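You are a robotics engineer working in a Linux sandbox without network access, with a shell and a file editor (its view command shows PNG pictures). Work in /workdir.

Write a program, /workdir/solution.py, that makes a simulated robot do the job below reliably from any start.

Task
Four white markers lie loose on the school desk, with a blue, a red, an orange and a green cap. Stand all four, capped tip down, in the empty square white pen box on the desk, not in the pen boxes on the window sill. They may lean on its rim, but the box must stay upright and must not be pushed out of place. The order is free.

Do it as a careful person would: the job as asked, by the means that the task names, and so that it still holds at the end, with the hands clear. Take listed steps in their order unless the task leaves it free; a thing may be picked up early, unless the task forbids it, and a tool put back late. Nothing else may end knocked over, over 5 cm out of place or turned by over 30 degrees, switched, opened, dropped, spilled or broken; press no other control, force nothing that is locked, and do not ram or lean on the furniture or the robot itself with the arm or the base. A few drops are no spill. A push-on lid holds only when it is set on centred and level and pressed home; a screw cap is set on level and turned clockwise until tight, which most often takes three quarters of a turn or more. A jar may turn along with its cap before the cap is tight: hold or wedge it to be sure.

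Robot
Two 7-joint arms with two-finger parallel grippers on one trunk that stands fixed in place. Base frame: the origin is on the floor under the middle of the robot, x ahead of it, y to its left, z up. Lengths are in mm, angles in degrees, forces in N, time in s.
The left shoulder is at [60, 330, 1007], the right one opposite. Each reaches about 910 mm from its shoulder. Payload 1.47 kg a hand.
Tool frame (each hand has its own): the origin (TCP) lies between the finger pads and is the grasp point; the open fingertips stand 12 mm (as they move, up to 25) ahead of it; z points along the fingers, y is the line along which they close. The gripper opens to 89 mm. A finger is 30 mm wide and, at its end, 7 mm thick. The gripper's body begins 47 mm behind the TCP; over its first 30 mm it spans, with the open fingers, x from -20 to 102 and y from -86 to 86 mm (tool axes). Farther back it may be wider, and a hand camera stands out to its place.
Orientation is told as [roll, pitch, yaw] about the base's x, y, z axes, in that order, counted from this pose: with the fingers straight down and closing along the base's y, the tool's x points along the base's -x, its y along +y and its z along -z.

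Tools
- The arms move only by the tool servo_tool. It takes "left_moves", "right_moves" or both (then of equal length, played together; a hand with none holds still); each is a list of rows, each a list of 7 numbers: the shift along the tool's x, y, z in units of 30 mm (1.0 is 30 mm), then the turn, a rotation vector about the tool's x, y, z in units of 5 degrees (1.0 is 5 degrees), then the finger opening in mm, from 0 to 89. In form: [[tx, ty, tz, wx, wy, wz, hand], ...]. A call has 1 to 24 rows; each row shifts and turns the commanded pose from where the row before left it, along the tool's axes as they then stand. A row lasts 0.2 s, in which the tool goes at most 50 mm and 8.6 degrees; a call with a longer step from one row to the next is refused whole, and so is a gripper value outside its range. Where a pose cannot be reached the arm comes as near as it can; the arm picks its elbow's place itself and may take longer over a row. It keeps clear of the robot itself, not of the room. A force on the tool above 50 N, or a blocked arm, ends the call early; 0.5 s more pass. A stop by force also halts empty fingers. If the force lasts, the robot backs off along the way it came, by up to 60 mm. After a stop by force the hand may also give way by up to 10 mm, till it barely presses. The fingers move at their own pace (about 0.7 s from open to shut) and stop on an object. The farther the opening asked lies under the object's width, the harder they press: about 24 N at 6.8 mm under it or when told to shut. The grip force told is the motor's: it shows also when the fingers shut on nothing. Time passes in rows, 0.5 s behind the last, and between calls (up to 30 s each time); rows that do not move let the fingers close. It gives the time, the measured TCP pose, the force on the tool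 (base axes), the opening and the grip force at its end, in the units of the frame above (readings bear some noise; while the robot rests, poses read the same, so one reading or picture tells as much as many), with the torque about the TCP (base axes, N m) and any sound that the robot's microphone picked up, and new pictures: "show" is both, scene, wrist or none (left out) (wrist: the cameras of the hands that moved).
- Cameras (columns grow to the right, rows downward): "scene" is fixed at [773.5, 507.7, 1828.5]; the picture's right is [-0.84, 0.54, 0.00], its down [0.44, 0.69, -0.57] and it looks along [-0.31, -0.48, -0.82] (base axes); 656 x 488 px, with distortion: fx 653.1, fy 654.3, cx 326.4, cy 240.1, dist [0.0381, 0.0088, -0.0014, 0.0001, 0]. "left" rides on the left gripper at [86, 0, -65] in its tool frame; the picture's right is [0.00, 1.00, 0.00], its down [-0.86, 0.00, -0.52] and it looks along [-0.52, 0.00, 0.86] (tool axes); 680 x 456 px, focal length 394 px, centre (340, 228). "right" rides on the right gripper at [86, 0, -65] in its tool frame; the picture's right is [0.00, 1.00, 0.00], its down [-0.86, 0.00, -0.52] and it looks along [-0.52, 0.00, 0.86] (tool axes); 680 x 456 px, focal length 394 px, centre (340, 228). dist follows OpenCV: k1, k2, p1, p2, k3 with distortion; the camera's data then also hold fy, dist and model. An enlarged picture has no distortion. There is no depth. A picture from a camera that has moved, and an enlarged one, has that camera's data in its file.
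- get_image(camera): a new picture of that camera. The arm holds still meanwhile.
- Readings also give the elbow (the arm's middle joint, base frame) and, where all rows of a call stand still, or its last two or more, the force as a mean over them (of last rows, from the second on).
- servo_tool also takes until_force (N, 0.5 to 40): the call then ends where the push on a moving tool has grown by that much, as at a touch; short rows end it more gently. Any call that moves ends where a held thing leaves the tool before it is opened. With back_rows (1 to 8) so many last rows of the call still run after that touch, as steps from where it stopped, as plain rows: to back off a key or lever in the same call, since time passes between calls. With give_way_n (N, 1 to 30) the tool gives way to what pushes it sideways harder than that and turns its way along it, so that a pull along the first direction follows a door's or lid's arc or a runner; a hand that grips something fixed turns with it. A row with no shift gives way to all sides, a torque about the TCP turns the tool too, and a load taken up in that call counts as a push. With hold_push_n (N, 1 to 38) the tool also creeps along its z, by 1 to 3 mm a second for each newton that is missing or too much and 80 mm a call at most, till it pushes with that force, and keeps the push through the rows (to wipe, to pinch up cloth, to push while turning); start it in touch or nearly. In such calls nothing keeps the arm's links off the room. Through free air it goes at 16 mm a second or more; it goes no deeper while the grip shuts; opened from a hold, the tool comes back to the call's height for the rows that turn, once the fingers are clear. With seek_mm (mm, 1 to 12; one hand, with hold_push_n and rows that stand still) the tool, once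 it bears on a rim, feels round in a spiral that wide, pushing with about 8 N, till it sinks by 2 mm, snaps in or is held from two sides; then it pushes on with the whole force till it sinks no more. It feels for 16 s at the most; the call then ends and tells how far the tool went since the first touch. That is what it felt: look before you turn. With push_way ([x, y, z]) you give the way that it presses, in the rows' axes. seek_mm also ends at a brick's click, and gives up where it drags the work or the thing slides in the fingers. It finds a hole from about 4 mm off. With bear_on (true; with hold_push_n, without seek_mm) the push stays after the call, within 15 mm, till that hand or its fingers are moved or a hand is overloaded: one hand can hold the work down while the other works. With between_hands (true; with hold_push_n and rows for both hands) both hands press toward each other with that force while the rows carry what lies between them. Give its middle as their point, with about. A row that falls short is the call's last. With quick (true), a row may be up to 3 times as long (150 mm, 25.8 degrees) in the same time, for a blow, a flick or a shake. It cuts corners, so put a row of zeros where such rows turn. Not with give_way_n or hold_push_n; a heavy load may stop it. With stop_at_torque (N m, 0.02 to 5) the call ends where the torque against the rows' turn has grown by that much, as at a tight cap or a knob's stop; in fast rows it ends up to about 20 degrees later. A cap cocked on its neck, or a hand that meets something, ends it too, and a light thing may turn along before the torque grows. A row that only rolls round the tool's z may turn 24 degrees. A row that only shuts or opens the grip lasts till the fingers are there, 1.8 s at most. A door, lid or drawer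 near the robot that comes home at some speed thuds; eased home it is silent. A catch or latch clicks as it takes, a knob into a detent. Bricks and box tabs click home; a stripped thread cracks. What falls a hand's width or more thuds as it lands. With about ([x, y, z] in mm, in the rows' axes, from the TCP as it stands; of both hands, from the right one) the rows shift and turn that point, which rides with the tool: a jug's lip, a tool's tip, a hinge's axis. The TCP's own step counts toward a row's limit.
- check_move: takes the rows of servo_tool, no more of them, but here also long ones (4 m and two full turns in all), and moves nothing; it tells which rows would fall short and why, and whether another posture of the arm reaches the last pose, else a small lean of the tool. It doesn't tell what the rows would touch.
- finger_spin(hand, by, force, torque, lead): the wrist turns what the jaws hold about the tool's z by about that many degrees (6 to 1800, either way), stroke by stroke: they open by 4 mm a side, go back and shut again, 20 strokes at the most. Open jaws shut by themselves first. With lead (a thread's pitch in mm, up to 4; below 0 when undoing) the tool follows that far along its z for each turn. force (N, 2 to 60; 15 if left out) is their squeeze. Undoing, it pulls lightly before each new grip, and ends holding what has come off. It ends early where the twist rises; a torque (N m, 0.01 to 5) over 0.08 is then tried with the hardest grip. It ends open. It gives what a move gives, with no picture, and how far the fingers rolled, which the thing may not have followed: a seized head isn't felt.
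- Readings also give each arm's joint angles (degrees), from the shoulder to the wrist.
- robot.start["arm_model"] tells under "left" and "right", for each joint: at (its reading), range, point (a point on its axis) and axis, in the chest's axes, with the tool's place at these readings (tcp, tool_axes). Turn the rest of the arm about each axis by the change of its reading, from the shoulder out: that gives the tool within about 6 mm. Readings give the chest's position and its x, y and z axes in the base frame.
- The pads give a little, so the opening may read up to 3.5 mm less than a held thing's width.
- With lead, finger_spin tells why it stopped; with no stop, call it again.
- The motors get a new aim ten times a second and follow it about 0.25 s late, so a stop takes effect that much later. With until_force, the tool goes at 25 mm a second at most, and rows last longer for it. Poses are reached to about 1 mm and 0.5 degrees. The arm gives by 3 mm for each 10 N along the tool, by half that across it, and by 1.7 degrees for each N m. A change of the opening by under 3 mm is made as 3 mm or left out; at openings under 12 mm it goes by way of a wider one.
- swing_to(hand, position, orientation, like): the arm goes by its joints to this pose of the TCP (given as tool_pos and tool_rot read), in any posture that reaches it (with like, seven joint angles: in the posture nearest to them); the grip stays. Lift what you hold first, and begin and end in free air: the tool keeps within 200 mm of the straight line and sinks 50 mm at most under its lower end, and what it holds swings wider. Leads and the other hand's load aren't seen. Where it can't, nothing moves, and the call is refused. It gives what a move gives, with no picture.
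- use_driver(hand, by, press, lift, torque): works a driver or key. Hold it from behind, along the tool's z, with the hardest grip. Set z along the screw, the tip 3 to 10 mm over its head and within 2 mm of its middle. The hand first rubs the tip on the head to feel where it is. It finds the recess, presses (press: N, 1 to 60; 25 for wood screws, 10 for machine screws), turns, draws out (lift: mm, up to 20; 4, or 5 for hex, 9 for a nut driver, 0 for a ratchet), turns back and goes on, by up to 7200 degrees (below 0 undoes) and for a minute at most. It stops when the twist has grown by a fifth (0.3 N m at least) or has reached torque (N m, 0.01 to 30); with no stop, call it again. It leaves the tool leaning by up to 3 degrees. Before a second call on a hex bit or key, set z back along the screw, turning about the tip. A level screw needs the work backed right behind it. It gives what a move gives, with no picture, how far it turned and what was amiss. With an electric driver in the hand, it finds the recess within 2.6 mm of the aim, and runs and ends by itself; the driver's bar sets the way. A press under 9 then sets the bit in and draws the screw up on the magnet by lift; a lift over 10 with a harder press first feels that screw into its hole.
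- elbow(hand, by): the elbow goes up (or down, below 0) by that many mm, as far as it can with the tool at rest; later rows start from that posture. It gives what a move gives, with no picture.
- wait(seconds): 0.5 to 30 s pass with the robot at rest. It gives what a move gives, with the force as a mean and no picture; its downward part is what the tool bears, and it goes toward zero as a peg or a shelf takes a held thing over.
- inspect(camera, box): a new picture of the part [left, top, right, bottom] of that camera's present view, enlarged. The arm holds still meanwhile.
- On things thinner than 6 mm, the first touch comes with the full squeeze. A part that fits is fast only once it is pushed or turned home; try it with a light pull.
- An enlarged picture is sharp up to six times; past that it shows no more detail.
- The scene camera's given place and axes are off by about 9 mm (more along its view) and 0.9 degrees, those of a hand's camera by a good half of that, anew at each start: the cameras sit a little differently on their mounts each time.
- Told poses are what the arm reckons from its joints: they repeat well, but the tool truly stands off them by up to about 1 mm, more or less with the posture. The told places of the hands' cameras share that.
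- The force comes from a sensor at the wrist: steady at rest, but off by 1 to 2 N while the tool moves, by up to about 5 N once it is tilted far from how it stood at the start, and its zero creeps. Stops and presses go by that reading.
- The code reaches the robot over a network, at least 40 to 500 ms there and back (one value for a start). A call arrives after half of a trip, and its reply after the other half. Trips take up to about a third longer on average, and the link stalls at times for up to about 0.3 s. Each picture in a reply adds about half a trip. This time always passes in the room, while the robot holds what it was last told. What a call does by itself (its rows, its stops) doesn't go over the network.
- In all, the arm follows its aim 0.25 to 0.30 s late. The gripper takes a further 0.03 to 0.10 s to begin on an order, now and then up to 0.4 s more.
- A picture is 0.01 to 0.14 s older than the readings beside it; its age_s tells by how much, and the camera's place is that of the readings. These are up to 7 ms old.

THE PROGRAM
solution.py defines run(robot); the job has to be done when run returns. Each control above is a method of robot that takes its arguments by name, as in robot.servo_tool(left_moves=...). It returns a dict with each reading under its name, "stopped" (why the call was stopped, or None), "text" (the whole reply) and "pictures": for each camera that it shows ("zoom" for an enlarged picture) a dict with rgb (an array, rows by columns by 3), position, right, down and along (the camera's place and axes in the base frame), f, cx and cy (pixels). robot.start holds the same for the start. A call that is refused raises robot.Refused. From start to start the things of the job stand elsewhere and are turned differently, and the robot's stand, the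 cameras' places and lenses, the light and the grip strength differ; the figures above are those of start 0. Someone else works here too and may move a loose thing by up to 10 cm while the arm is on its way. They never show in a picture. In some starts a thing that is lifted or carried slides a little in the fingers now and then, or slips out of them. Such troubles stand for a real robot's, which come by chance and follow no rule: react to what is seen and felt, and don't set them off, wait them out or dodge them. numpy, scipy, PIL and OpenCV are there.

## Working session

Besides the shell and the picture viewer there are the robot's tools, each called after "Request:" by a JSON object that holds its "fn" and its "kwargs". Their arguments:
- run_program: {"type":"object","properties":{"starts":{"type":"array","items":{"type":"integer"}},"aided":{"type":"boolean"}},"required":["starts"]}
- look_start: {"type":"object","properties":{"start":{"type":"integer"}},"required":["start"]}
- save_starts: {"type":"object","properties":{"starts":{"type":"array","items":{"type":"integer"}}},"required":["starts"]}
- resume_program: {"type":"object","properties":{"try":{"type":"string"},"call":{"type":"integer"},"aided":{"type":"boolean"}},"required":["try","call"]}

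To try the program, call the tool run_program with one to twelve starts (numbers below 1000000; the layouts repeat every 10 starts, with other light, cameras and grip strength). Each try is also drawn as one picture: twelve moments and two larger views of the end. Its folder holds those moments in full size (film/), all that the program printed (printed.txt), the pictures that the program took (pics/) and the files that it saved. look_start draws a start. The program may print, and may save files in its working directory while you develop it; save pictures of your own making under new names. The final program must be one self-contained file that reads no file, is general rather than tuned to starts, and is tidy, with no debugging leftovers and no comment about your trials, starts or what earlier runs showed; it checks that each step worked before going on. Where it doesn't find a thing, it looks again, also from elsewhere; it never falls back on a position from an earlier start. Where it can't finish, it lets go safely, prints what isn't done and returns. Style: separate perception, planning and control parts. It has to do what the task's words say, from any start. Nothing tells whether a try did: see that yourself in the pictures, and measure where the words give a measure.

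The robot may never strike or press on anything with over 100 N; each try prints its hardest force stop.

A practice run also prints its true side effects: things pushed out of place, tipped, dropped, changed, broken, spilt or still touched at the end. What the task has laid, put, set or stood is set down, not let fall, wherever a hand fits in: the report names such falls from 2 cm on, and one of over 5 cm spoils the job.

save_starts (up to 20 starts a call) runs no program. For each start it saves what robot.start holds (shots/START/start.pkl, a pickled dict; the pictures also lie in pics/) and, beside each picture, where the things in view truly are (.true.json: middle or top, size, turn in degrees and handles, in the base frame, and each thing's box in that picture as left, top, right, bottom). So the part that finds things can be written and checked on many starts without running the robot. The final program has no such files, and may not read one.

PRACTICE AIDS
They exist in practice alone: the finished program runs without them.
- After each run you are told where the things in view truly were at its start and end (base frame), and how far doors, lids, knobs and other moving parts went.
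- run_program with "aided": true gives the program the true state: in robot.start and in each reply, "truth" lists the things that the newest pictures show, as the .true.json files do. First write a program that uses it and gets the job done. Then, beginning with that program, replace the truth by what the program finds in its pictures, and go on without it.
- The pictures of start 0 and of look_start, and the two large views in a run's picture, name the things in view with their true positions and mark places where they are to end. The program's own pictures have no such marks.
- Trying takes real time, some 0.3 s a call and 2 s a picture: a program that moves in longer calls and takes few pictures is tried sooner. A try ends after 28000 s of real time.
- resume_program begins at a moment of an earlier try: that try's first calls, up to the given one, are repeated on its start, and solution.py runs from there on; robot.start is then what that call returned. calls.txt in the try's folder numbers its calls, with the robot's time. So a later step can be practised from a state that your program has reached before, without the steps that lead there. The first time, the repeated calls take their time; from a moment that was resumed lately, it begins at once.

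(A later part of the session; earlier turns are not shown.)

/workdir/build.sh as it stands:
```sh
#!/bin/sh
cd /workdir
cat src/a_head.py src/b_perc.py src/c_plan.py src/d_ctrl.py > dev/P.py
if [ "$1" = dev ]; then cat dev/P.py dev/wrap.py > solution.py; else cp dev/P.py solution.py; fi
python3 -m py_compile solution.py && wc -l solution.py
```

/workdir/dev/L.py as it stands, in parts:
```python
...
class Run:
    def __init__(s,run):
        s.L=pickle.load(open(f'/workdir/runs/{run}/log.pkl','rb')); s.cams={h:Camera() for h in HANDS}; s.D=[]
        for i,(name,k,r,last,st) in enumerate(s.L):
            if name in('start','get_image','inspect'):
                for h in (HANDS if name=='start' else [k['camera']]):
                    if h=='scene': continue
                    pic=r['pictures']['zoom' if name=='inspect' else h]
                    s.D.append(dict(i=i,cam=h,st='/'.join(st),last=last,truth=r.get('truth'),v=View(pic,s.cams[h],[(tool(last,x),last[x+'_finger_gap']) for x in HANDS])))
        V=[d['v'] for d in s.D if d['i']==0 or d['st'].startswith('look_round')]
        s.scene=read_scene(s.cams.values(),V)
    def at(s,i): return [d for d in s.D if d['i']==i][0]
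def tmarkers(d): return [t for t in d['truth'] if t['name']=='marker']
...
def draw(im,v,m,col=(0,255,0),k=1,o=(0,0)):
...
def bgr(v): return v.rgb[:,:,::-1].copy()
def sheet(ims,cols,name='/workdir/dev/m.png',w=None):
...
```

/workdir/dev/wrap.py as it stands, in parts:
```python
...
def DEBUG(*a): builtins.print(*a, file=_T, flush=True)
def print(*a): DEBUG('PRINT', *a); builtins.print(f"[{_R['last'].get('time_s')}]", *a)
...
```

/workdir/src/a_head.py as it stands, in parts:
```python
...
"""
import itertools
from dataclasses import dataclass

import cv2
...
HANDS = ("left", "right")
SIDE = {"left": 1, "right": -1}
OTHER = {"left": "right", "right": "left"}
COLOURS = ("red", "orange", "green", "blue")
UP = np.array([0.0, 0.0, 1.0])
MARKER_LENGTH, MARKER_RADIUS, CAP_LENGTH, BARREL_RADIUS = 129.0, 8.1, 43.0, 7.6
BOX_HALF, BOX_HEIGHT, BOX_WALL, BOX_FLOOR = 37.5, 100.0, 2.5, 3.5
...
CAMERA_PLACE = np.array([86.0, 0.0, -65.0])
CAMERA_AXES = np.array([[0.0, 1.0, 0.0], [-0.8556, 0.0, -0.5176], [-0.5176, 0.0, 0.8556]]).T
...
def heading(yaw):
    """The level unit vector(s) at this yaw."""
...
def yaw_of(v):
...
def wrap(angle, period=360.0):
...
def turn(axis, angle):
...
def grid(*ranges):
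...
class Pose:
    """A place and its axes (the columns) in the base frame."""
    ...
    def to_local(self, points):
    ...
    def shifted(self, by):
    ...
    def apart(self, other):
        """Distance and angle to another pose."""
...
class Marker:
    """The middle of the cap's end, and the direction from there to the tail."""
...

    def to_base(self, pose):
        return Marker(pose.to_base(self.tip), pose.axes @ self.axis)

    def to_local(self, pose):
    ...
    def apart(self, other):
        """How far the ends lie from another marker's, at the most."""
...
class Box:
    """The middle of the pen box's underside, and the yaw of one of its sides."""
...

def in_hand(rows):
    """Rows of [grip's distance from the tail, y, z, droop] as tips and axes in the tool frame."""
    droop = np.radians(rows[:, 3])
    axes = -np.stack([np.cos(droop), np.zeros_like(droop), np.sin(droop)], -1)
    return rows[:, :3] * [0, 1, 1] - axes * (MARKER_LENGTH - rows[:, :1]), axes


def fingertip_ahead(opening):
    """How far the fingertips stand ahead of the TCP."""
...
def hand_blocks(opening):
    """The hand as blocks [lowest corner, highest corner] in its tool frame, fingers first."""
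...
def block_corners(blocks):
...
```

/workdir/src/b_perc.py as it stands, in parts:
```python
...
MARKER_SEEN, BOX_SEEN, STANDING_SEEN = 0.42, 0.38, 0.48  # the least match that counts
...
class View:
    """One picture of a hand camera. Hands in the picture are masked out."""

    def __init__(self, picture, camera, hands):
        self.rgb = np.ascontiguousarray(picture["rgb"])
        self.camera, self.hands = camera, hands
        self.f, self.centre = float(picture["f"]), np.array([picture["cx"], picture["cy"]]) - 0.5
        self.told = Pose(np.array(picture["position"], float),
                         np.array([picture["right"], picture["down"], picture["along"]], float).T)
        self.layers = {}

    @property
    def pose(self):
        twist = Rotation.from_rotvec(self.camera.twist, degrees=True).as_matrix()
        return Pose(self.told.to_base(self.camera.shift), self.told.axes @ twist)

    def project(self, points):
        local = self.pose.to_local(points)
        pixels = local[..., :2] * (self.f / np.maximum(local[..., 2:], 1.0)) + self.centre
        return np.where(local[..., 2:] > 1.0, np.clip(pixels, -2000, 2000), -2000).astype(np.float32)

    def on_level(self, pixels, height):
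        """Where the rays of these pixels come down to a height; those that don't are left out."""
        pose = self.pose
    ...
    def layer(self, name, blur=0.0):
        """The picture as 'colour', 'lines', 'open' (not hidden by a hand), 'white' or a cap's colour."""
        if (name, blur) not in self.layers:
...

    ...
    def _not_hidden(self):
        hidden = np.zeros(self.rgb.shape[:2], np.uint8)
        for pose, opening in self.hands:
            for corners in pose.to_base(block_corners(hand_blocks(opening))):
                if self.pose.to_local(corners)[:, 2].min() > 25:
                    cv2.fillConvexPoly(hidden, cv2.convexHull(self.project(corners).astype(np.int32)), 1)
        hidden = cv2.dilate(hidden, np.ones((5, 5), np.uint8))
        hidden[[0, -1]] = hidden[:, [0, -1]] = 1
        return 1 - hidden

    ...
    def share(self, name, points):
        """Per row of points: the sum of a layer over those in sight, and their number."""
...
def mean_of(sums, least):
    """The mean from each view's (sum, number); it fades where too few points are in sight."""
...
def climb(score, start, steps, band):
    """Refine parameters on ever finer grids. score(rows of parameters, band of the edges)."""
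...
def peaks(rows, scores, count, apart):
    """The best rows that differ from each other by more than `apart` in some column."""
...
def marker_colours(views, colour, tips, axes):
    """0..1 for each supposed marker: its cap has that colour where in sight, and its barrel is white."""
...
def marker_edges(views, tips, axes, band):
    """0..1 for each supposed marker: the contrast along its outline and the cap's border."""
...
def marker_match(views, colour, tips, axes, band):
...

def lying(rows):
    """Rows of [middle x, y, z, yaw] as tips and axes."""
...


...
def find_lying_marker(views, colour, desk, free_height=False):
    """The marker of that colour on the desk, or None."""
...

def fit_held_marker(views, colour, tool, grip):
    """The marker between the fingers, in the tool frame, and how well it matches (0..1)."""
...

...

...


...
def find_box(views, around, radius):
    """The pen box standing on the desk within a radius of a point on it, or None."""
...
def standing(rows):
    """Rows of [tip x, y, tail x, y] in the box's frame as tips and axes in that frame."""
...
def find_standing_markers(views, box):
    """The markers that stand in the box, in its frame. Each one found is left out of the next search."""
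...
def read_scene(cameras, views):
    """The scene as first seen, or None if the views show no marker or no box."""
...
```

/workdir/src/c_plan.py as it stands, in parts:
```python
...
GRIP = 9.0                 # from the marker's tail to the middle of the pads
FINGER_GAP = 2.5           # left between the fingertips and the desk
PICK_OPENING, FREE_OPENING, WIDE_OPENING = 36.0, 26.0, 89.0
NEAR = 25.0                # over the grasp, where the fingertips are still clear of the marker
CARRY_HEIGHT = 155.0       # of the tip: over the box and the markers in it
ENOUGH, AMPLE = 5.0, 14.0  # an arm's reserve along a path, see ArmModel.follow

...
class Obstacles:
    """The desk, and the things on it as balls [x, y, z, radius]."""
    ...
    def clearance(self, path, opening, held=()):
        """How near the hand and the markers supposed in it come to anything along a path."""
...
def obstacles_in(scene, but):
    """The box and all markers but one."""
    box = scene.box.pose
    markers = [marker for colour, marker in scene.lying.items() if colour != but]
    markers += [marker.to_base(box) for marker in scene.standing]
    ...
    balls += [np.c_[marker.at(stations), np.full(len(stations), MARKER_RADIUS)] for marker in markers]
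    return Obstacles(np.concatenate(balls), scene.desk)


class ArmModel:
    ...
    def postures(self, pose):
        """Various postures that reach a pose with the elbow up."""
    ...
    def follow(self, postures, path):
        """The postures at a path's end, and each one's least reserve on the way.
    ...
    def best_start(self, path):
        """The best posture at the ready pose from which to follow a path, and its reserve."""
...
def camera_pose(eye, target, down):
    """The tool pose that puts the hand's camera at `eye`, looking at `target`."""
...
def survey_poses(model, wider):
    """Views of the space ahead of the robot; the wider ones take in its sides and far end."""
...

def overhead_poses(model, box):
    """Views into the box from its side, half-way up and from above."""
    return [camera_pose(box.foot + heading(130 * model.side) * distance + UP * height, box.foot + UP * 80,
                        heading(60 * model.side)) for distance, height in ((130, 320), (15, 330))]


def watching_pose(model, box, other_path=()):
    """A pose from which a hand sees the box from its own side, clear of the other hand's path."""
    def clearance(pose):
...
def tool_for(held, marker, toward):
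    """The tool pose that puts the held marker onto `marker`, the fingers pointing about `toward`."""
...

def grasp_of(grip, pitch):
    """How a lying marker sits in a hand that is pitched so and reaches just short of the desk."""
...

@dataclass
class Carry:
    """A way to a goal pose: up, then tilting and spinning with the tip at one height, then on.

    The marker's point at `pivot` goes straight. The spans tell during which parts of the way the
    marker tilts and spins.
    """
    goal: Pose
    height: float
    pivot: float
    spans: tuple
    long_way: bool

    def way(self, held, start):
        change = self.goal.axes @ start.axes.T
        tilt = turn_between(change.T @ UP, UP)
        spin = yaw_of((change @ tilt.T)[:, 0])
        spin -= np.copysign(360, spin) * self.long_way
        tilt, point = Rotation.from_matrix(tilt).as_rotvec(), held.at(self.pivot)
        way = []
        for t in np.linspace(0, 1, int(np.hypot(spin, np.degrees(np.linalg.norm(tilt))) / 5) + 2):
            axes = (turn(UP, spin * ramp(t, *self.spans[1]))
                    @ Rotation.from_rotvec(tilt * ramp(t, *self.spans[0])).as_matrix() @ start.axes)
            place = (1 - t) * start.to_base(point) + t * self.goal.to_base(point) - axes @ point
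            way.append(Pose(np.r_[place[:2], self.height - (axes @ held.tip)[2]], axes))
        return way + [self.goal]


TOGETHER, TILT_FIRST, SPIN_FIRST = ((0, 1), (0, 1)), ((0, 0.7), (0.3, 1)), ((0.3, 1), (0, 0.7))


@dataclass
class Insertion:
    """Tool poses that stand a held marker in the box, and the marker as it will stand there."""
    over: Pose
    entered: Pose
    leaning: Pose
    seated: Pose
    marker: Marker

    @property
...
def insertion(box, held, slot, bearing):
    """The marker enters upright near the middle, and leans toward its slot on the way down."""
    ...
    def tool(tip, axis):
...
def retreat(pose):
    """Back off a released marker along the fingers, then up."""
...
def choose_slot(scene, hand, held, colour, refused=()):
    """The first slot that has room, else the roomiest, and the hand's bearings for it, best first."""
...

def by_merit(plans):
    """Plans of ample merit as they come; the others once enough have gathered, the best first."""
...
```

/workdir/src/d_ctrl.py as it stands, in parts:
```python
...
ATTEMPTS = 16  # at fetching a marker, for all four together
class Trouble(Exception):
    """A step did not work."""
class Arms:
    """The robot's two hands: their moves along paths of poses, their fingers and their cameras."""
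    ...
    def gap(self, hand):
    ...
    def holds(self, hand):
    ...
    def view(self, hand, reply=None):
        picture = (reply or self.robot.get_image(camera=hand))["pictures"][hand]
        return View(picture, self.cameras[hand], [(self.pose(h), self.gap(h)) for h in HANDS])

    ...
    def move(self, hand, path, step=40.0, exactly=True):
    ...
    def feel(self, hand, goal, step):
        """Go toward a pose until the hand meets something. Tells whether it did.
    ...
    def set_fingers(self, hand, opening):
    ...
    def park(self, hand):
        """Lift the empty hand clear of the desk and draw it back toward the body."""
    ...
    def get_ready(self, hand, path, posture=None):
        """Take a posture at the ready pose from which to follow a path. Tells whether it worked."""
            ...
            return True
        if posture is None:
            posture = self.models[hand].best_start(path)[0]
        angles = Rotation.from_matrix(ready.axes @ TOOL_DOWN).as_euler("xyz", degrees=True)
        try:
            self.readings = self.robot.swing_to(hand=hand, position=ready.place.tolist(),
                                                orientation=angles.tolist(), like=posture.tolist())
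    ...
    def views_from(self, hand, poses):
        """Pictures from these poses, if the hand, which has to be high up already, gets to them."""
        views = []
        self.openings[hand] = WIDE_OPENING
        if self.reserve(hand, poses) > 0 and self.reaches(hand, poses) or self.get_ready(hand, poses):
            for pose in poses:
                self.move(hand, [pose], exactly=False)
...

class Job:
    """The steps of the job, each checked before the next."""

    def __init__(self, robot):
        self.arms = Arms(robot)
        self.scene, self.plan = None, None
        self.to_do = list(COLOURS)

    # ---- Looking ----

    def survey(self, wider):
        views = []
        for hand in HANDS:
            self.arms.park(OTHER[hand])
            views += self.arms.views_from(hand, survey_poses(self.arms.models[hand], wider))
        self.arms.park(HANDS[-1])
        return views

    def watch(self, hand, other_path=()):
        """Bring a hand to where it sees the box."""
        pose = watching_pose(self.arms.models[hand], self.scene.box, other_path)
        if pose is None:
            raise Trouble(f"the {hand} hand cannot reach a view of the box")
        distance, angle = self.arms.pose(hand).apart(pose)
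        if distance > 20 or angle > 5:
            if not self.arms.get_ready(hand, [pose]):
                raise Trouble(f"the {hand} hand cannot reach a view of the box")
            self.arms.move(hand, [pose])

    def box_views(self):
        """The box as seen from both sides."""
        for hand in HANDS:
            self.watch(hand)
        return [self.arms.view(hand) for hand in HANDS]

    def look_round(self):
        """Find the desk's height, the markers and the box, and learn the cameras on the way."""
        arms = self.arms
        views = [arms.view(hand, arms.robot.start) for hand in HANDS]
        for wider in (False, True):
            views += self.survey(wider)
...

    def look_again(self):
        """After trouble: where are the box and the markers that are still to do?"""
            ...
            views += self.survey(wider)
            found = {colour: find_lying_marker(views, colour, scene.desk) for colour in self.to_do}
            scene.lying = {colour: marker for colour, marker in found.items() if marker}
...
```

```bash
cd /workdir; cp -r src src_v1; python3 - <<'EOF'
def sub(p,pairs):
    s=open(p).read()
    for a,b in pairs:
        if isinstance(a,tuple):
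            i=s.index(a[0]); j=s.index(a[1],i) if a[1] else len(s); s=s[:i]+b+s[j:]
        else:
            assert s.count(a)==1,(p,a,s.count(a)); s=s.replace(a,b)
    open(p,'w').write(s)
sub('src/a_head.py',[
('import itertools\nfrom dataclasses import dataclass\n','import copy\nimport itertools\nfrom dataclasses import dataclass, field, replace\n'),
('''    def to_base(self, pose):
        return Marker(''','''    @property
    def rise(self):
        """The tail's elevation as seen from the tip."""
        return float(np.degrees(np.arctan2(self.axis[2], np.hypot(*self.axis[:2]))))

    def to_base(self, pose):
        return Marker('''),
(('''@dataclass
class Scene:''','def in_hand'),'''@dataclass
class Scene:
    """What is known of the desk and the things on it."""
    desk: float                                   # its height
    box: Box
    loose: dict                                   # the markers outside the box, by colour
    spots: list                                   # where markers lay at first, so the desk is bare there
    standing: list = field(default_factory=list)  # the markers in the box, in its frame
    bumps: list = field(default_factory=list)     # points where the fingers met something unseen


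'''),
])
sub('src/b_perc.py',[
('''    """One picture of a hand camera. Hands in the picture are masked out."""

    def __init__(self, picture, camera, hands):''','''    """One picture of a hand camera. Blocks in the way, given by their corners, are masked out."""

    def __init__(self, picture, camera, blocks):'''),
('self.camera, self.hands = camera, hands','self.camera, self.blocks = camera, blocks'),
('''    @property
    def pose(self):
        twist''','''    def without(self, box):
        """This view with the box masked out as well."""
        corners = box.pose.to_base(grid([-BOX_HALF, BOX_HALF], [-BOX_HALF, BOX_HALF], [0, BOX_HEIGHT]))
        view = copy.copy(self)
        view.blocks, view.layers = [*self.blocks, corners], {}
        return view

    @property
    def pose(self):
        twist'''),
("'open' (not hidden by a hand)","'open' (not masked out)"),
('''        for pose, opening in self.hands:
            for corners in pose.to_base(block_corners(hand_blocks(opening))):
                if self.pose.to_local(corners)[:, 2].min() > 25:
                    cv2.fillConvexPoly(hidden, cv2.convexHull(self.project(corners).astype(np.int32)), 1)
''','''        for corners in self.blocks:
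            if self.pose.to_local(corners)[:, 2].min() > 25:
                cv2.fillConvexPoly(hidden, cv2.convexHull(self.project(corners).astype(np.int32)), 1)
'''),
(('def lying(rows):','def fit_held_marker'),'''def posed(rows):
    """Rows of [middle x, y, z, yaw, rise] as tips and axes."""
    rise = np.radians(rows[:, 4:])
    axes = heading(rows[:, 3]) * np.cos(rise) + UP * np.sin(rise)
    return rows[:, :3] - axes * MARKER_LENGTH / 2, axes


def fit_marker(views, colour, guess, height_step=0.0, rise_step=0.0):
    """Refine a marker's place and yaw, with steps also its height and rise. Gives it and its match."""
    def score(rows, band):
        cap, barrel = marker_colours(views, colour, *posed(rows))
        return marker_edges(views, *posed(rows), band) + 0.1 * (cap + barrel)

    row = climb(score, [*guess.middle, yaw_of(guess.axis), guess.rise], [3, 3, height_step, 2.5, rise_step], 3.0)
    tips, axes = posed(row[None])
    return Marker(tips[0], axes[0]), float(marker_match(views, colour, tips, axes, 2.0)[0])


def guess_marker(view, colour, desk, rise):
    """Rows for the likeliest markers in one view that rest on the desk and rise by that much."""
    yaws = np.arange(0.0, 360.0, 6.0 if rise < 90 else 360.0)
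    rows = np.c_[np.zeros((len(yaws), 3)), yaws, np.full(len(yaws), rise)]
    axes, offset = posed(rows)[1], (MARKER_LENGTH - CAP_LENGTH) / 2
    height = desk + MARKER_RADIUS * np.cos(np.radians(rise)) + MARKER_LENGTH / 2 * abs(axes[0, 2])
    pixels = np.argwhere(view.layer(colour, 2.0) * view.layer("open") > 0.6)[:, ::-1]
    caps = view.on_level(pixels, height - offset * axes[0, 2])
    caps = caps[np.unique(caps[:, :2] // 5, axis=0, return_index=True)[1]]
    caps = caps[np.linalg.norm(caps - view.pose.place, axis=1) < 800]
    white = view.share("white", caps[:, None, None] + axes[:, None] * [[35], [60], [85]])
    cap, way = np.nonzero(mean_of([white], 2) > 0.7)
    rows = np.c_[caps[cap] + axes[way] * offset, rows[way, 3:]]
    return peaks(rows, marker_match([view], colour, *posed(rows), 5.0), 4, 25) if len(rows) else []


def find_marker(views, colour, desk, rises, height_step=0.0):
    """The best fit of a marker that rests on the desk at one of these rises, and its match (0..1)."""
    rows = np.array([row for rise in rises for view in views for row in guess_marker(view, colour, desk, rise)])
    if not len(rows):
        return None, 0.0
    rows = np.array(peaks(rows, marker_match(views, colour, *posed(rows), 5.0), 3, [12, 12, 12, 12, 5]))
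    return max((fit_marker(views, colour, Marker(*guess), height_step) for guess in zip(*posed(rows))),
               key=lambda fit: fit[1])


def find_stray_marker(views, colour, desk):
    """The marker, however it has come to rest: flat or upright on the desk, or propped up. Or None."""
    plain, plain_match = find_marker(views, colour, desk, (0, 90))
    marker, match = find_marker(views, colour, desk, (0, 10, -10, 22, -22, 40, -40, 55, 70))
    if marker:
        marker, match = fit_marker(views, colour, marker, 4.0, 3.0)
    if plain and (plain_match > match - 0.03 or plain.apart(marker) < 6):
        marker, match = plain, max(match, plain_match)
    return marker if match > MARKER_SEEN else None


'''),
(('''        found = {colour: find_lying_marker(views''',None),'''        fits = {colour: find_marker(views, colour, level, [0], height_step=4.0) for colour in COLOURS}
        found = {colour: marker for colour, (marker, match) in fits.items() if match > MARKER_SEEN}
        if found:
            middle = np.median([marker.middle for marker in found.values()], axis=0) - MARKER_RADIUS * UP
            box = find_box(views, middle, 450)
            if box:
                loose = {colour: Marker(np.r_[marker.tip[:2], middle[2] + MARKER_RADIUS], marker.axis)
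                         for colour, marker in found.items()}
                return Scene(middle[2], Box(box.foot, wrap(box.yaw, 90)), loose, list(loose.values()))
    return None
'''),
])
sub('src/c_plan.py',[
('''    """The box and all markers but one."""''','''    """The box, the bumps and all markers but one."""'''),
('scene.lying.items() if colour != but','scene.loose.items() if colour != but'),
('''    return Obstacles(np.concatenate(balls), scene.desk)''','''    return Obstacles(np.vstack(balls + [np.r_[bump, 3.0] for bump in scene.bumps]), scene.desk)'''),
(('def overhead_poses','def watching_pose'),'''def overhead_poses(model, box):
    """Two views down into the box."""
    return [camera_pose(box.foot + heading(bearing * model.side) * distance + UP * 320, box.foot + [70, 0, 80],
                        heading(80 * model.side)) for bearing, distance in ((120, 120), (180, 35))]


'''),
(('def grasp_of','@dataclass\nclass Carry'),'''def grasp_of(marker, desk, grip, pitch):
    """How a marker sits in a hand that comes from above, pitched so, and stays just short of the desk."""
    room = marker.at(MARKER_LENGTH - grip)[2] - desk - FINGER_GAP - 15 * abs(np.sin(np.radians(pitch)))
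    reach = min(room / np.cos(np.radians(pitch)), 10.0)
    tips, axes = in_hand(np.array([[grip, 0, fingertip_ahead(2 * MARKER_RADIUS) - reach, marker.rise + pitch]]))
    return Marker(tips[0], axes[0])


def descent(held, marker):
    """Poses from which the whole marker is seen, just over it, and around it."""
    grasp = tool_for(held, marker, -UP if marker.rise < 89 else heading(0))
    hover = marker.at(95.0) - grasp.axes @ (CAMERA_PLACE + 270 * CAMERA_AXES[:, 2])
    hover[2] = max(hover[2], grasp.place[2] + 130)
    return [Pose(hover, grasp.axes), grasp.shifted(UP * NEAR), grasp]


'''),
(('@dataclass\nclass Plan','def by_merit'),'''@dataclass
class Approach:
    """A hand's way down to a marker: the postures before and after it, each with its reserve."""
    hand: str
    held: Marker
    descent: list
    starts: np.ndarray
    ends: np.ndarray
    reserves: np.ndarray


@dataclass
class Plan:
    """How to take a marker to the box, or else to a spot on the desk where it is easier to take."""
    colour: str
    hand: str
    held: Marker
    posture: np.ndarray
    descent: list
    carry: Carry
    onward: list
    merit: float
    spot: Marker

    @property
    def path(self):
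        return self.descent + self.carry.way(self.held, self.descent[-1]) + self.onward


def approaches(scene, models, colour, grasps):
    """The ways down to a marker that are clear and in reach, for grasps given as (grip, pitch)."""
    marker, obstacles = scene.loose[colour], obstacles_in(scene, colour)
    hands = sorted(HANDS, key=lambda hand: -SIDE[hand] * (marker.middle - scene.box.foot)[1])
    for grip, pitch in grasps:
        held = grasp_of(marker, scene.desk, grip, pitch)
        down = descent(held, marker)
        for hand in hands if obstacles.clearance(down, PICK_OPENING) > 3 else ():
            ready = models[hand].ready(down[0].axes)
            starts = models[hand].postures(ready)
            ends, reserves = models[hand].follow(starts, [ready, *down])
            good = reserves > ENOUGH
            if good.any():
                yield Approach(hand, held, down, starts[good], ends[good], reserves[good])


def plan_with(models, colour, approach, carry, onward, cost, spot=None):
    """The plan that goes on from an approach like this, if the arm can follow it."""
    grasp = approach.descent[-1]
    path = [grasp, *carry.way(approach.held, grasp), *onward]
    reserves = np.minimum(approach.reserves, models[approach.hand].follow(approach.ends, path)[1])
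    if reserves.max() > ENOUGH:
        yield Plan(colour, approach.hand, approach.held, approach.starts[reserves.argmax()], approach.descent,
                   carry, onward, reserves.max() - cost, spot)


def is_clear(carry, obstacles, approach, droop):
    """Whether a carry touches nothing, even if a marker held by its tail should droop by that much."""
    held, sag = approach.held, turn([0, 1, 0], -droop)
    pads = held.at(MARKER_LENGTH - GRIP)
    drooped = Marker(pads + sag @ (held.tip - pads), sag @ held.axis)
    way = carry.way(held, approach.descent[-1])
    return (obstacles.clearance(way[:3], 2 * MARKER_RADIUS, [held]) > 1
            and obstacles.clearance(way[min(2, len(way) - 1):], 2 * MARKER_RADIUS, [held, drooped]) > 4)


def plans_to_box(scene, models, colour):
    """Plans that tip the marker upright over the spot where it lay, low ones first."""
    marker, obstacles = scene.loose[colour], obstacles_in(scene, colour)
    pitches = (0, 0, -8) if marker.rise < 45 else (-30, 0, -55)
    grasps = zip((GRIP, GRIP + 4, GRIP + 4), pitches)
    options = [(approach, *choose_slot(scene, approach.hand, approach.held, colour))
               for approach in itertools.islice(approaches(scene, models, colour, grasps), 2)]
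    for (lift, cost), long_way, spans in itertools.product(LIFTS, (False, True), (TILT_FIRST, TOGETHER, SPIN_FIRST)):
        for approach, slot, bearings in options:
            for bearing in bearings[:3]:
                if long_way and abs(wrap(bearing - yaw_of(marker.axis))) < 100:
                    continue
                carries = []
                for along, pivot in ((110, 0), (110, 110), (85, 0), (85, 85), (60, 0), (60, 60), (35, 35)):
                    upright = Marker(np.r_[marker.at(along)[:2], scene.desk + CARRY_HEIGHT], UP)
                    goal = tool_for(approach.held, upright, heading(bearing))
                    carries.append(Carry(goal, marker.tip[2] + lift, pivot, spans, long_way))
                carry = next((carry for carry in carries if is_clear(carry, obstacles, approach, 35)), None)
                if carry:
                    into = insertion(scene.box, approach.held, slot, bearing)
                    yield from plan_with(models, colour, approach, carry, into.path + retreat(into.seated), cost)


def plans_to_desk(scene, models, colour):
    """Plans that take the marker wherever the hand fits, and lay it where there is a plan to the box."""
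    marker, obstacles = scene.loose[colour], obstacles_in(scene, colour)
    grasps = [(grip, pitch) for pitch in (0, -15, 15, -30, 30) for grip in (60, 80, 40, 100, 20, 115, GRIP)]
    options = list(itertools.islice(approaches(scene, models, colour, grasps), 4))
    for spot in sorted(scene.spots, key=marker.apart):
        afterwards = replace(scene, loose={**scene.loose, colour: spot})
        if not options or spot.apart(marker) < 20 or not any(plans_to_box(afterwards, models, colour)):
            continue
        for (lift, cost), long_way, approach in itertools.product(LIFTS, (False, True), options):
            place = tool_for(approach.held, spot, -UP)
            carry = Carry(place.shifted(20 * UP), marker.tip[2] + lift, MARKER_LENGTH / 2, TOGETHER, long_way)
            if (long_way <= (abs(wrap(yaw_of(spot.axis) - yaw_of(marker.axis))) > 100)
                    and obstacles.clearance([carry.goal, place], PICK_OPENING, [approach.held]) > 3
                    and is_clear(carry, obstacles, approach, 0)):
                yield from plan_with(models, colour, approach, carry, [place], cost, spot)


'''),
('''ENOUGH, AMPLE =''','''LIFTS = (17, 0), (37, 3), (CARRY_HEIGHT - MARKER_RADIUS, 8)  # of the tip while turning, and its cost
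ENOUGH, AMPLE ='''),
])
sub('src/d_ctrl.py',[
('''        return View(picture, self.cameras[hand], [(self.pose(h), self.gap(h)) for h in HANDS])''',
'''        blocks = [self.pose(h).to_base(block_corners(hand_blocks(self.gap(h)))) for h in HANDS]
        return View(picture, self.cameras[hand], np.concatenate(blocks))'''),
('''        if posture is None:
            posture = self.models[hand].best_start(path)[0]
''','''        if posture is None:
            posture, reserve = self.models[hand].best_start(path)
            if reserve <= 0:
                return False
'''),
('''        views = []
        self.openings[hand] = WIDE_OPENING
''','''        views = []
        self.park(OTHER[hand])
        self.openings[hand] = WIDE_OPENING
'''),
(('class Job:',None),'''class Job:
    """The steps of the job, each checked before the next."""

    def __init__(self, robot):
        self.arms = Arms(robot)
        self.scene, self.plan = None, None
        self.to_do = list(COLOURS)
        self.doubted = None  # the marker that a close-up last failed to show

    # ---- Looking ----

    def survey(self, wider):
        return [view for hand in HANDS
                for view in self.arms.views_from(hand, survey_poses(self.arms.models[hand], wider))]

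    def watch(self, hand, other_path=()):
        """Bring a hand to where it sees the box from the side."""
        pose = watching_pose(self.arms.models[hand], self.scene.box, other_path)
        if pose is None or not self.arms.get_ready(hand, [pose]):
            raise Trouble(f"the {hand} hand cannot reach a view of the box")
        self.arms.move(hand, [pose])

    def look_round(self):
        """Find the desk's height, the markers and the box, and learn the cameras on the way."""
        arms = self.arms
        views = [arms.view(hand, arms.robot.start) for hand in HANDS]
        for wider in (False, True):
            views += self.survey(wider)
            self.scene = read_scene(arms.cameras.values(), views)
            if self.scene:
                for hand in reversed(HANDS):
                    self.watch(hand)
                views += [arms.view(hand) for hand in HANDS]
                self.scene = read_scene(arms.cameras.values(), views) or self.scene
                if len(self.scene.loose) == len(COLOURS):
                    return
        if self.scene is None:
            raise Trouble("the markers and the pen box were not found")

    def locate_box(self, views):
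        """Bring the box's place up to date. Tells whether the views show it."""
        old = self.scene.box
        box = find_box(views, old.foot, 130) if views else None
        if box:
            self.scene.box = Box(box.foot, old.yaw + wrap(box.yaw - old.yaw, 90))
        return box is not None

    def confirm_standing(self, colours, first_hand):
        """Count the markers in the box: these colours are done if it holds that many more than before."""
        scene, arms, views = self.scene, self.arms, []
        expected = len(COLOURS) - len(self.to_do) + len(colours)
        for hand in (first_hand, OTHER[first_hand]):
            views += arms.views_from(hand, overhead_poses(arms.models[hand], scene.box))
            found = find_standing_markers(views, scene.box) if self.locate_box(views) else []
            if len(found) >= expected:
                scene.standing = found[:expected]
                self.to_do = [colour for colour in self.to_do if colour not in colours]
                return True
        return False

    def look_again(self):
        """After trouble: where are the box and the markers that are still to do?"""
        scene, arms, views = self.scene, self.arms, []
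        for wider in (False, True):
            views += self.survey(wider)
            if wider:
                views += arms.views_from(HANDS[0], overhead_poses(arms.models[HANDS[0]], scene.box))
            box_seen = self.locate_box(views)
            around = [view.without(scene.box) for view in views]
            found = {colour: find_stray_marker(around, colour, scene.desk) for colour in self.to_do}
            scene.loose = {colour: marker for colour, marker in found.items() if marker}
            missing = [colour for colour in self.to_do if colour not in scene.loose]
            if box_seen and not missing:
                return
        if not box_seen:
            raise Trouble("the pen box is no longer to be found")
        self.confirm_standing(missing, HANDS[0])

    # ---- Handling a marker ----

    def prepare(self):
        """Choose the next marker and a plan for it, and get both hands ready."""
        scene, arms = self.scene, self.arms
        colours = sorted(scene.loose, key=lambda colour: (
            scene.loose[colour].rise < 45, np.linalg.norm(scene.loose[colour].middle - scene.box.foot)))
        for plans, colour in itertools.product((plans_to_box, plans_to_desk), colours):
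            for plan in itertools.islice(by_merit(plans(scene, arms.models, colour)), 4):
                for hand in HANDS:
                    arms.park(hand)
                if arms.get_ready(plan.hand, plan.path, plan.posture):
                    self.watch(OTHER[plan.hand], plan.path)
                    return plan
        raise Trouble("no marker is seen where it can be taken")

    def close_up(self, plan, expected, tolerance):
        """The marker as the hand's own camera shows it, or None if it is not where expected."""
        view = self.arms.view(plan.hand).without(self.scene.box)
        marker, match = fit_marker([view], plan.colour, expected)
        DEBUG('close_up', round(match, 2), round(marker.apart(expected), 1))
        return marker if match > MARKER_SEEN and marker.apart(expected) < tolerance else None

    def grasp(self, plan):
        """Go down to the marker, making sure on the way that nothing has moved, and take hold."""
        scene, arms, hand, colour = self.scene, self.arms, plan.hand, plan.colour
        arms.openings[hand] = PICK_OPENING
        arms.move(hand, plan.descent[:1])
        box = scene.box
        if not self.locate_box([arms.view(OTHER[hand])]) or np.linalg.norm(scene.box.foot - box.foot) > 8:
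            raise Trouble("the pen box does not stand where it was seen")
        marker = self.close_up(plan, scene.loose[colour], 8)
        if marker is None:
            raise Trouble(f"the {colour} marker is not where it was seen")
        confirmed = self.doubted is not None and self.doubted.apart(marker) < 4
        self.doubted = marker

        _, near, grasp = descent(plan.held, marker)
        arms.move(hand, [near], step=25)
        if not confirmed and self.close_up(plan, marker, 6) is None:
            raise Trouble(f"the {colour} marker is no longer under the hand")
        if arms.feel(hand, grasp.shifted(4 * UP), 6) or arms.feel(hand, grasp.shifted(-10 * UP), 2.5):
            met = arms.pose(hand)
            if met.place[2] > grasp.place[2] + 3:
                scene.bumps += list(met.to_base(grid([0], [-22, 22], [fingertip_ahead(PICK_OPENING)])))
                raise Trouble(f"the fingers met something beside the {colour} marker")
            grasp = met.shifted((FINGER_GAP + 0.5) * UP)
        arms.move(hand, [grasp])
        try:
            arms.set_fingers(hand, 0.0)
            if abs(arms.gap(hand) - 2 * MARKER_RADIUS) > 4:
                raise Trouble(f"the fingers did not close on the {colour} marker alone")
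            if not (confirmed or plan.spot or self.close_up(plan, plan.held.to_base(arms.pose(hand)), 9)):
                raise Trouble(f"the fingers did not close on the {colour} marker's tail")
        except Trouble:
            arms.set_fingers(hand, PICK_OPENING)
            raise
        self.doubted = None

    def aim(self, plan, refused):
        """Look at the held marker and the box, and correct until it hangs upright over a slot."""
        scene, arms, hand = self.scene, self.arms, plan.hand
        for _ in range(5):
            views = [arms.view(OTHER[hand]), arms.view(hand)]
            held, match = fit_held_marker(views, plan.colour, arms.pose(hand), GRIP)
            DEBUG('held', round(match, 2), held.tip.round(1), held.axis.round(2))
            if match < MARKER_SEEN or not self.locate_box(views[:1]):
                raise Trouble(f"the {plan.colour} marker is not seen in the hand over the box")
            slot, bearings = choose_slot(scene, hand, held, plan.colour, refused)
            DEBUG('slot', slot, bearings, [(m.tip[:2].round().tolist(), m.at(129.)[:2].round().tolist()) for m in scene.standing])
            present = yaw_of(arms.pose(hand).axes[:, 1]) - 90
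            ways = (insertion(scene.box, held, slot, bearing)
                    for bearing in sorted(bearings, key=lambda bearing: abs(bearing - present)))
            into = next((way for way in ways if arms.reserve(hand, way.path) > 0), None)
            if into is None:
                raise Trouble("the box is out of reach as the marker is held")
            if held.to_base(arms.pose(hand)).apart(held.to_base(into.over)) < 12:
                return slot, into
            arms.move(hand, [into.over], step=20)
        raise Trouble(f"the {plan.colour} marker does not come to rest over the box")

    def insert(self, plan):
        """Lower the marker until it stands on the box's floor, let go and draw back."""
        arms, hand, refused = self.arms, plan.hand, []
        for _ in range(3):
            slot, into = self.aim(plan, refused)
            arms.move(hand, [into.over])
            touched = (arms.feel(hand, into.entered, 8) or arms.feel(hand, into.leaning, 8)
                       or arms.feel(hand, into.seated.shifted(-12 * UP), 2.5))
            DEBUG('seat', touched, round(arms.pose(hand).place[2] - into.seated.place[2], 1))
            if touched and arms.pose(hand).place[2] < into.seated.place[2] + 12:
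                arms.set_fingers(hand, FREE_OPENING)
                self.scene.standing.append(into.marker)
                arms.move(hand, retreat(arms.pose(hand)), step=20)
                return
            here = arms.pose(hand)
            arms.move(hand, [here.shifted(UP * (into.over.place[2] - here.place[2])), into.over], step=15)
            refused.append(tuple(slot))
        raise Trouble(f"the {plan.colour} marker did not go down to the box's floor")

    def set_down(self, hand, pose):
        """Lower the held marker onto the desk at about this pose, and let go."""
        self.arms.feel(hand, pose.shifted(-10 * UP), 2.5)
        self.arms.set_fingers(hand, PICK_OPENING)

    def put_back(self, plan):
        """Carry the held marker back the way it came and set it down where it was."""
        arms, hand, grasp = self.arms, plan.hand, plan.descent[-1]
        way = plan.carry.way(plan.held, grasp)
        nearest = min(range(len(way)), key=lambda i: arms.pose(hand).apart(way[i])[0])
        arms.move(hand, way[nearest::-1], step=25, exactly=False)
        self.set_down(hand, grasp)

    def next_marker(self):
        """Take one marker to the box, or to a spot from where it can be taken there."""
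        scene, arms = self.scene, self.arms
        plan = self.plan = self.prepare()
        DEBUG('PLAN', plan.colour, plan.hand, scene.loose[plan.colour], plan.held, plan.spot, plan.carry.height, plan.merit)
        self.grasp(plan)
        way = plan.carry.way(plan.held, arms.pose(plan.hand))
        if plan.spot:
            arms.move(plan.hand, way, step=30)
            self.set_down(plan.hand, plan.onward[-1])
            scene.loose[plan.colour] = plan.spot
            return
        arms.move(plan.hand, way + plan.onward[:1], step=30)
        self.insert(plan)
        del scene.loose[plan.colour]
        if not self.confirm_standing([plan.colour], OTHER[plan.hand]):
            raise Trouble(f"the {plan.colour} marker is not seen standing in the box")

    def let_go(self):
        """Set down what is held and draw both hands back."""
        if self.plan and self.arms.holds(self.plan.hand):
            try:
                self.put_back(self.plan)
            except Trouble as trouble:
                print(f"While putting a marker back: {trouble}.")
        for hand in HANDS:
            self.arms.park(hand)

    def run(self):
        self.look_round()
        for _ in range(ATTEMPTS):
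            try:
                self.next_marker()
            except Trouble as trouble:
                print(f"Looking again: {trouble}.")
                self.let_go()
                self.look_again()
                if not self.scene.loose:
                    return
            if not self.to_do:
                return


def run(robot):
    job = Job(robot)
    try:
        job.run()
    except (Trouble, robot.Refused) as trouble:
        print(f"Giving up: {trouble}.")
    job.let_go()
    if job.to_do:
        print(f"Not done: these markers are not seen standing in the pen box: {', '.join(job.to_do)}.")
    else:
        print("All four markers stand cap down in the pen box.")
'''),
])
sub('dev/L.py',[("[(tool(last,x),last[x+'_finger_gap']) for x in HANDS]","np.concatenate([tool(last,x).to_base(block_corners(hand_blocks(last[x+'_finger_gap']))) for x in HANDS])")])
EOF
./build.sh dev; cd dev; cat > a6.py <<'EOF'
from L import *
import itertools as it
for run in sys.argv[1:]:
    R=Run(run); S=R.scene; groups=[]; prev=-99
    for d in R.D:
        if d['st'].startswith('look_again'):
            if groups and prevk==R.D.index(d)-1 and len(groups[-1])<4: groups[-1].append(d)
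            else: groups.append([d])
            prevk=R.D.index(d)
    for g in groups[:4]:
        V=[d['v'].without(S.box) for d in g]; T={tuple(t['centre']):t for d in g for t in tmarkers(d)}
        print(run,g[0]['i'],len(g))
        for c in COLOURS:
            t0=time.time(); p,pm=find_marker(V,c,S.desk,(0,90)); m,mm=find_marker(V,c,S.desk,(0, 10, -10, 22, -22, 40, -40, 55, 70))
            if m: m,mm=fit_marker(V,c,m,4.,3.)
            f=lambda m,q:'-' if m is None else f"q{q:.2f} mid{m.middle.round()} yaw{yaw_of(m.axis):.0f} rise{m.rise:.1f} err{min(np.linalg.norm(m.middle-t) for t in T):.1f}"
            print('   ',c,f(p,pm),'|',f(m,mm),'t',round(time.time()-t0,1),flush=True)
EOF
python3 a6.py 008_start14 008_start8
```

```text
1471 solution.py
008_start14 64 4
    red q0.71 mid[598. -23. 729.] yaw-11 rise0.0 err1.5 | q0.71 mid[598. -23. 729.] yaw-11 rise-1.5 err1.6 t 1.1
    orange q0.32 mid[462. 353. 729.] yaw113 rise0.0 err250.3 | q0.33 mid[359.  43. 745.] yaw-69 rise-31.6 err246.7 t 4.3
    green q0.68 mid[ 561. -139.  729.] yaw20 rise0.0 err3.2 | q0.68 mid[ 560. -139.  730.] yaw20 rise0.6 err3.7 t 0.8
    blue q0.65 mid[587. 137. 729.] yaw87 rise0.0 err1.2 | q0.66 mid[587. 137. 729.] yaw87 rise-1.6 err1.3 t 0.8
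008_start14 96 4
    red q0.71 mid[599. -23. 729.] yaw-11 rise0.0 err1.5 | q0.71 mid[599. -23. 729.] yaw-11 rise-1.5 err1.7 t 1.1
    orange q0.31 mid[451. 340. 729.] yaw33 rise0.0 err218.1 | q0.35 mid[378.  35. 768.] yaw-85 rise-35.5 err231.4 t 4.1
    green q0.67 mid[ 560. -140.  729.] yaw20 rise0.0 err2.8 | q0.67 mid[ 560. -139.  730.] yaw20 rise1.6 err4.0 t 0.8
    blue q0.22 mid[591. 182. 785.] yaw0 rise90.0 err2.2 | q0.21 mid[589. 176. 783.] yaw-104 rise81.8 err4.8 t 0.8
008_start14 108 4
    red q0.71 mid[599. -24. 729.] yaw-11 rise0.0 err1.2 | q0.71 mid[599. -24. 729.] yaw-11 rise-0.1 err1.2 t 2.0
    orange q0.34 mid[447. 457. 729.] yaw-45 rise0.0 err315.6 | q0.36 mid[470. 382. 761.] yaw125 rise17.6 err235.4 t 2.8
    green q0.64 mid[ 560. -141.  729.] yaw20 rise0.0 err1.8 | q0.64 mid[ 560. -141.  729.] yaw20 rise-0.4 err2.0 t 0.7
    blue q0.43 mid[666. 525. 729.] yaw114 rise0.0 err357.0 | q0.43 mid[660. 520. 735.] yaw116 rise-2.5 err349.9 t 0.9
008_start14 139 4
    red q0.72 mid[599. -23. 729.] yaw-11 rise0.0 err1.6 | q0.72 mid[599. -23. 729.] yaw-11 rise-1.1 err1.6 t 1.0
    orange q0.34 mid[453. 338. 729.] yaw34 rise0.0 err215.7 | q0.35 mid[363.  42. 747.] yaw-69 rise-28.8 err244.6 t 4.3
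    green q0.67 mid[ 625. -136.  729.] yaw3 rise0.0 err2.0 | q0.67 mid[ 625. -135.  730.] yaw3 rise-1.2 err2.6 t 0.9
    blue q0.23 mid[592. 182. 785.] yaw0 rise90.0 err2.4 | q0.21 mid[590. 176. 781.] yaw-105 rise81.1 err6.3 t 0.8
008_start8 67 4
    red q0.70 mid[583.  87. 728.] yaw-11 rise0.0 err3.0 | q0.71 mid[583.  87. 727.] yaw-11 rise-2.6 err2.9 t 1.3
    orange q0.33 mid[ 858. -355.  728.] yaw-5 rise0.0 err437.2 | q0.41 mid[ 828. -324.  757.] yaw-30 rise-21.9 err395.6 t 2.8
    green q0.74 mid[510. -93. 728.] yaw20 rise0.0 err0.9 | q0.74 mid[510. -93. 727.] yaw20 rise1.6 err1.1 t 0.8
    blue q0.70 mid[535. 184. 728.] yaw87 rise0.0 err2.3 | q0.71 mid[535. 183. 728.] yaw87 rise-2.6 err2.8 t 0.9
008_start8 150 4
    red q0.72 mid[584.  88. 728.] yaw-11 rise0.0 err2.4 | q0.73 mid[584.  88. 727.] yaw-11 rise-1.6 err2.6 t 1.3
    orange q0.39 mid[ 858. -354.  728.] yaw-6 rise0.0 err413.0 | q0.45 mid[ 869. -366.  719.] yaw-1 rise3.0 err429.8 t 2.7
    green - | - t 0.1
    blue - | - t 0.1
008_start8 162 4
    red q0.72 mid[584.  88. 728.] yaw-11 rise0.0 err2.3 | q0.72 mid[584.  88. 726.] yaw-11 rise-1.4 err2.9 t 1.3
    orange q0.27 mid[ 452. -364.  728.] yaw-89 rise0.0 err407.7 | q0.39 mid[ 825. -318.  762.] yaw-26 rise-17.6 err361.4 t 2.8
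    green - | - t 0.1
    blue - | - t 0.1
008_start8 174 4
    red q0.72 mid[584.  87. 728.] yaw-11 rise0.0 err2.6 | q0.73 mid[584.  88. 727.] yaw-11 rise-1.6 err2.6 t 1.4
    orange q0.33 mid[ 859. -355.  728.] yaw-6 rise0.0 err414.4 | q0.19 mid[ 825. -325.  759.] yaw-28 rise-27.9 err367.8 t 2.8
    green - | - t 0.1
    blue - | - t 0.1
```

```bash
cd /workdir/dev; cat > a7.py <<'EOF'
from L import *
R=Run('008_start14'); S=R.scene; ims=[]
ds=[d for d in R.D if 96<=d['i']<=118 and d['st'].startswith('look_again')]
m=Marker(np.array([590.,181,720]),UP)
for d in ds:
    v=d['v'].without(S.box); cap,bar=marker_colours([v],'blue',m.tip[None],m.axis[None]); e=marker_edges([v],m.tip[None],m.axis[None],2.)
    print(d['i'],v.pose.place.round(),cap.round(2),bar.round(2),e.round(2),v.project(m.middle))
    o=(v.project(m.middle)-75).astype(int).clip(-190,520); im=cv2.resize(cv2.copyMakeBorder(bgr(v),200,400,200,200,0)[o[1]+200:o[1]+350,o[0]+200:o[0]+350],(450,450),interpolation=cv2.INTER_CUBIC)
    draw(im,v,m,(0,255,0),3,o); ims.append(im)
sheet(ims,4)
EOF
python3 a7.py
```

```text
96 [ 451.  108. 1111.] [0.07] [0.97] [0.35] [529.93884 247.2189 ]
98 [ 553.   30. 1091.] [0.24] [0.97] [0.43] [459.46185 428.45312]
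102 [ 444. -111. 1109.] [0.88] [0.99] [0.49] [527.98126 219.38496]
104 [ 543.  -23. 1091.] [0.8] [0.99] [0.55] [422.00745   27.505194]
108 [ 422.  270. 1110.] [0.46] [0.92] [0.4] [241.56421 264.00735]
110 [ 504.  119. 1112.] [0.06] [0.84] [0.38] [437.93384   53.717857]
114 [ 413. -273. 1110.] [1.] [0.] [0.] [835.0622  275.63464]
116 [ 496. -124. 1108.] [0.88] [0.] [0.66] [694.242    60.68393]
```

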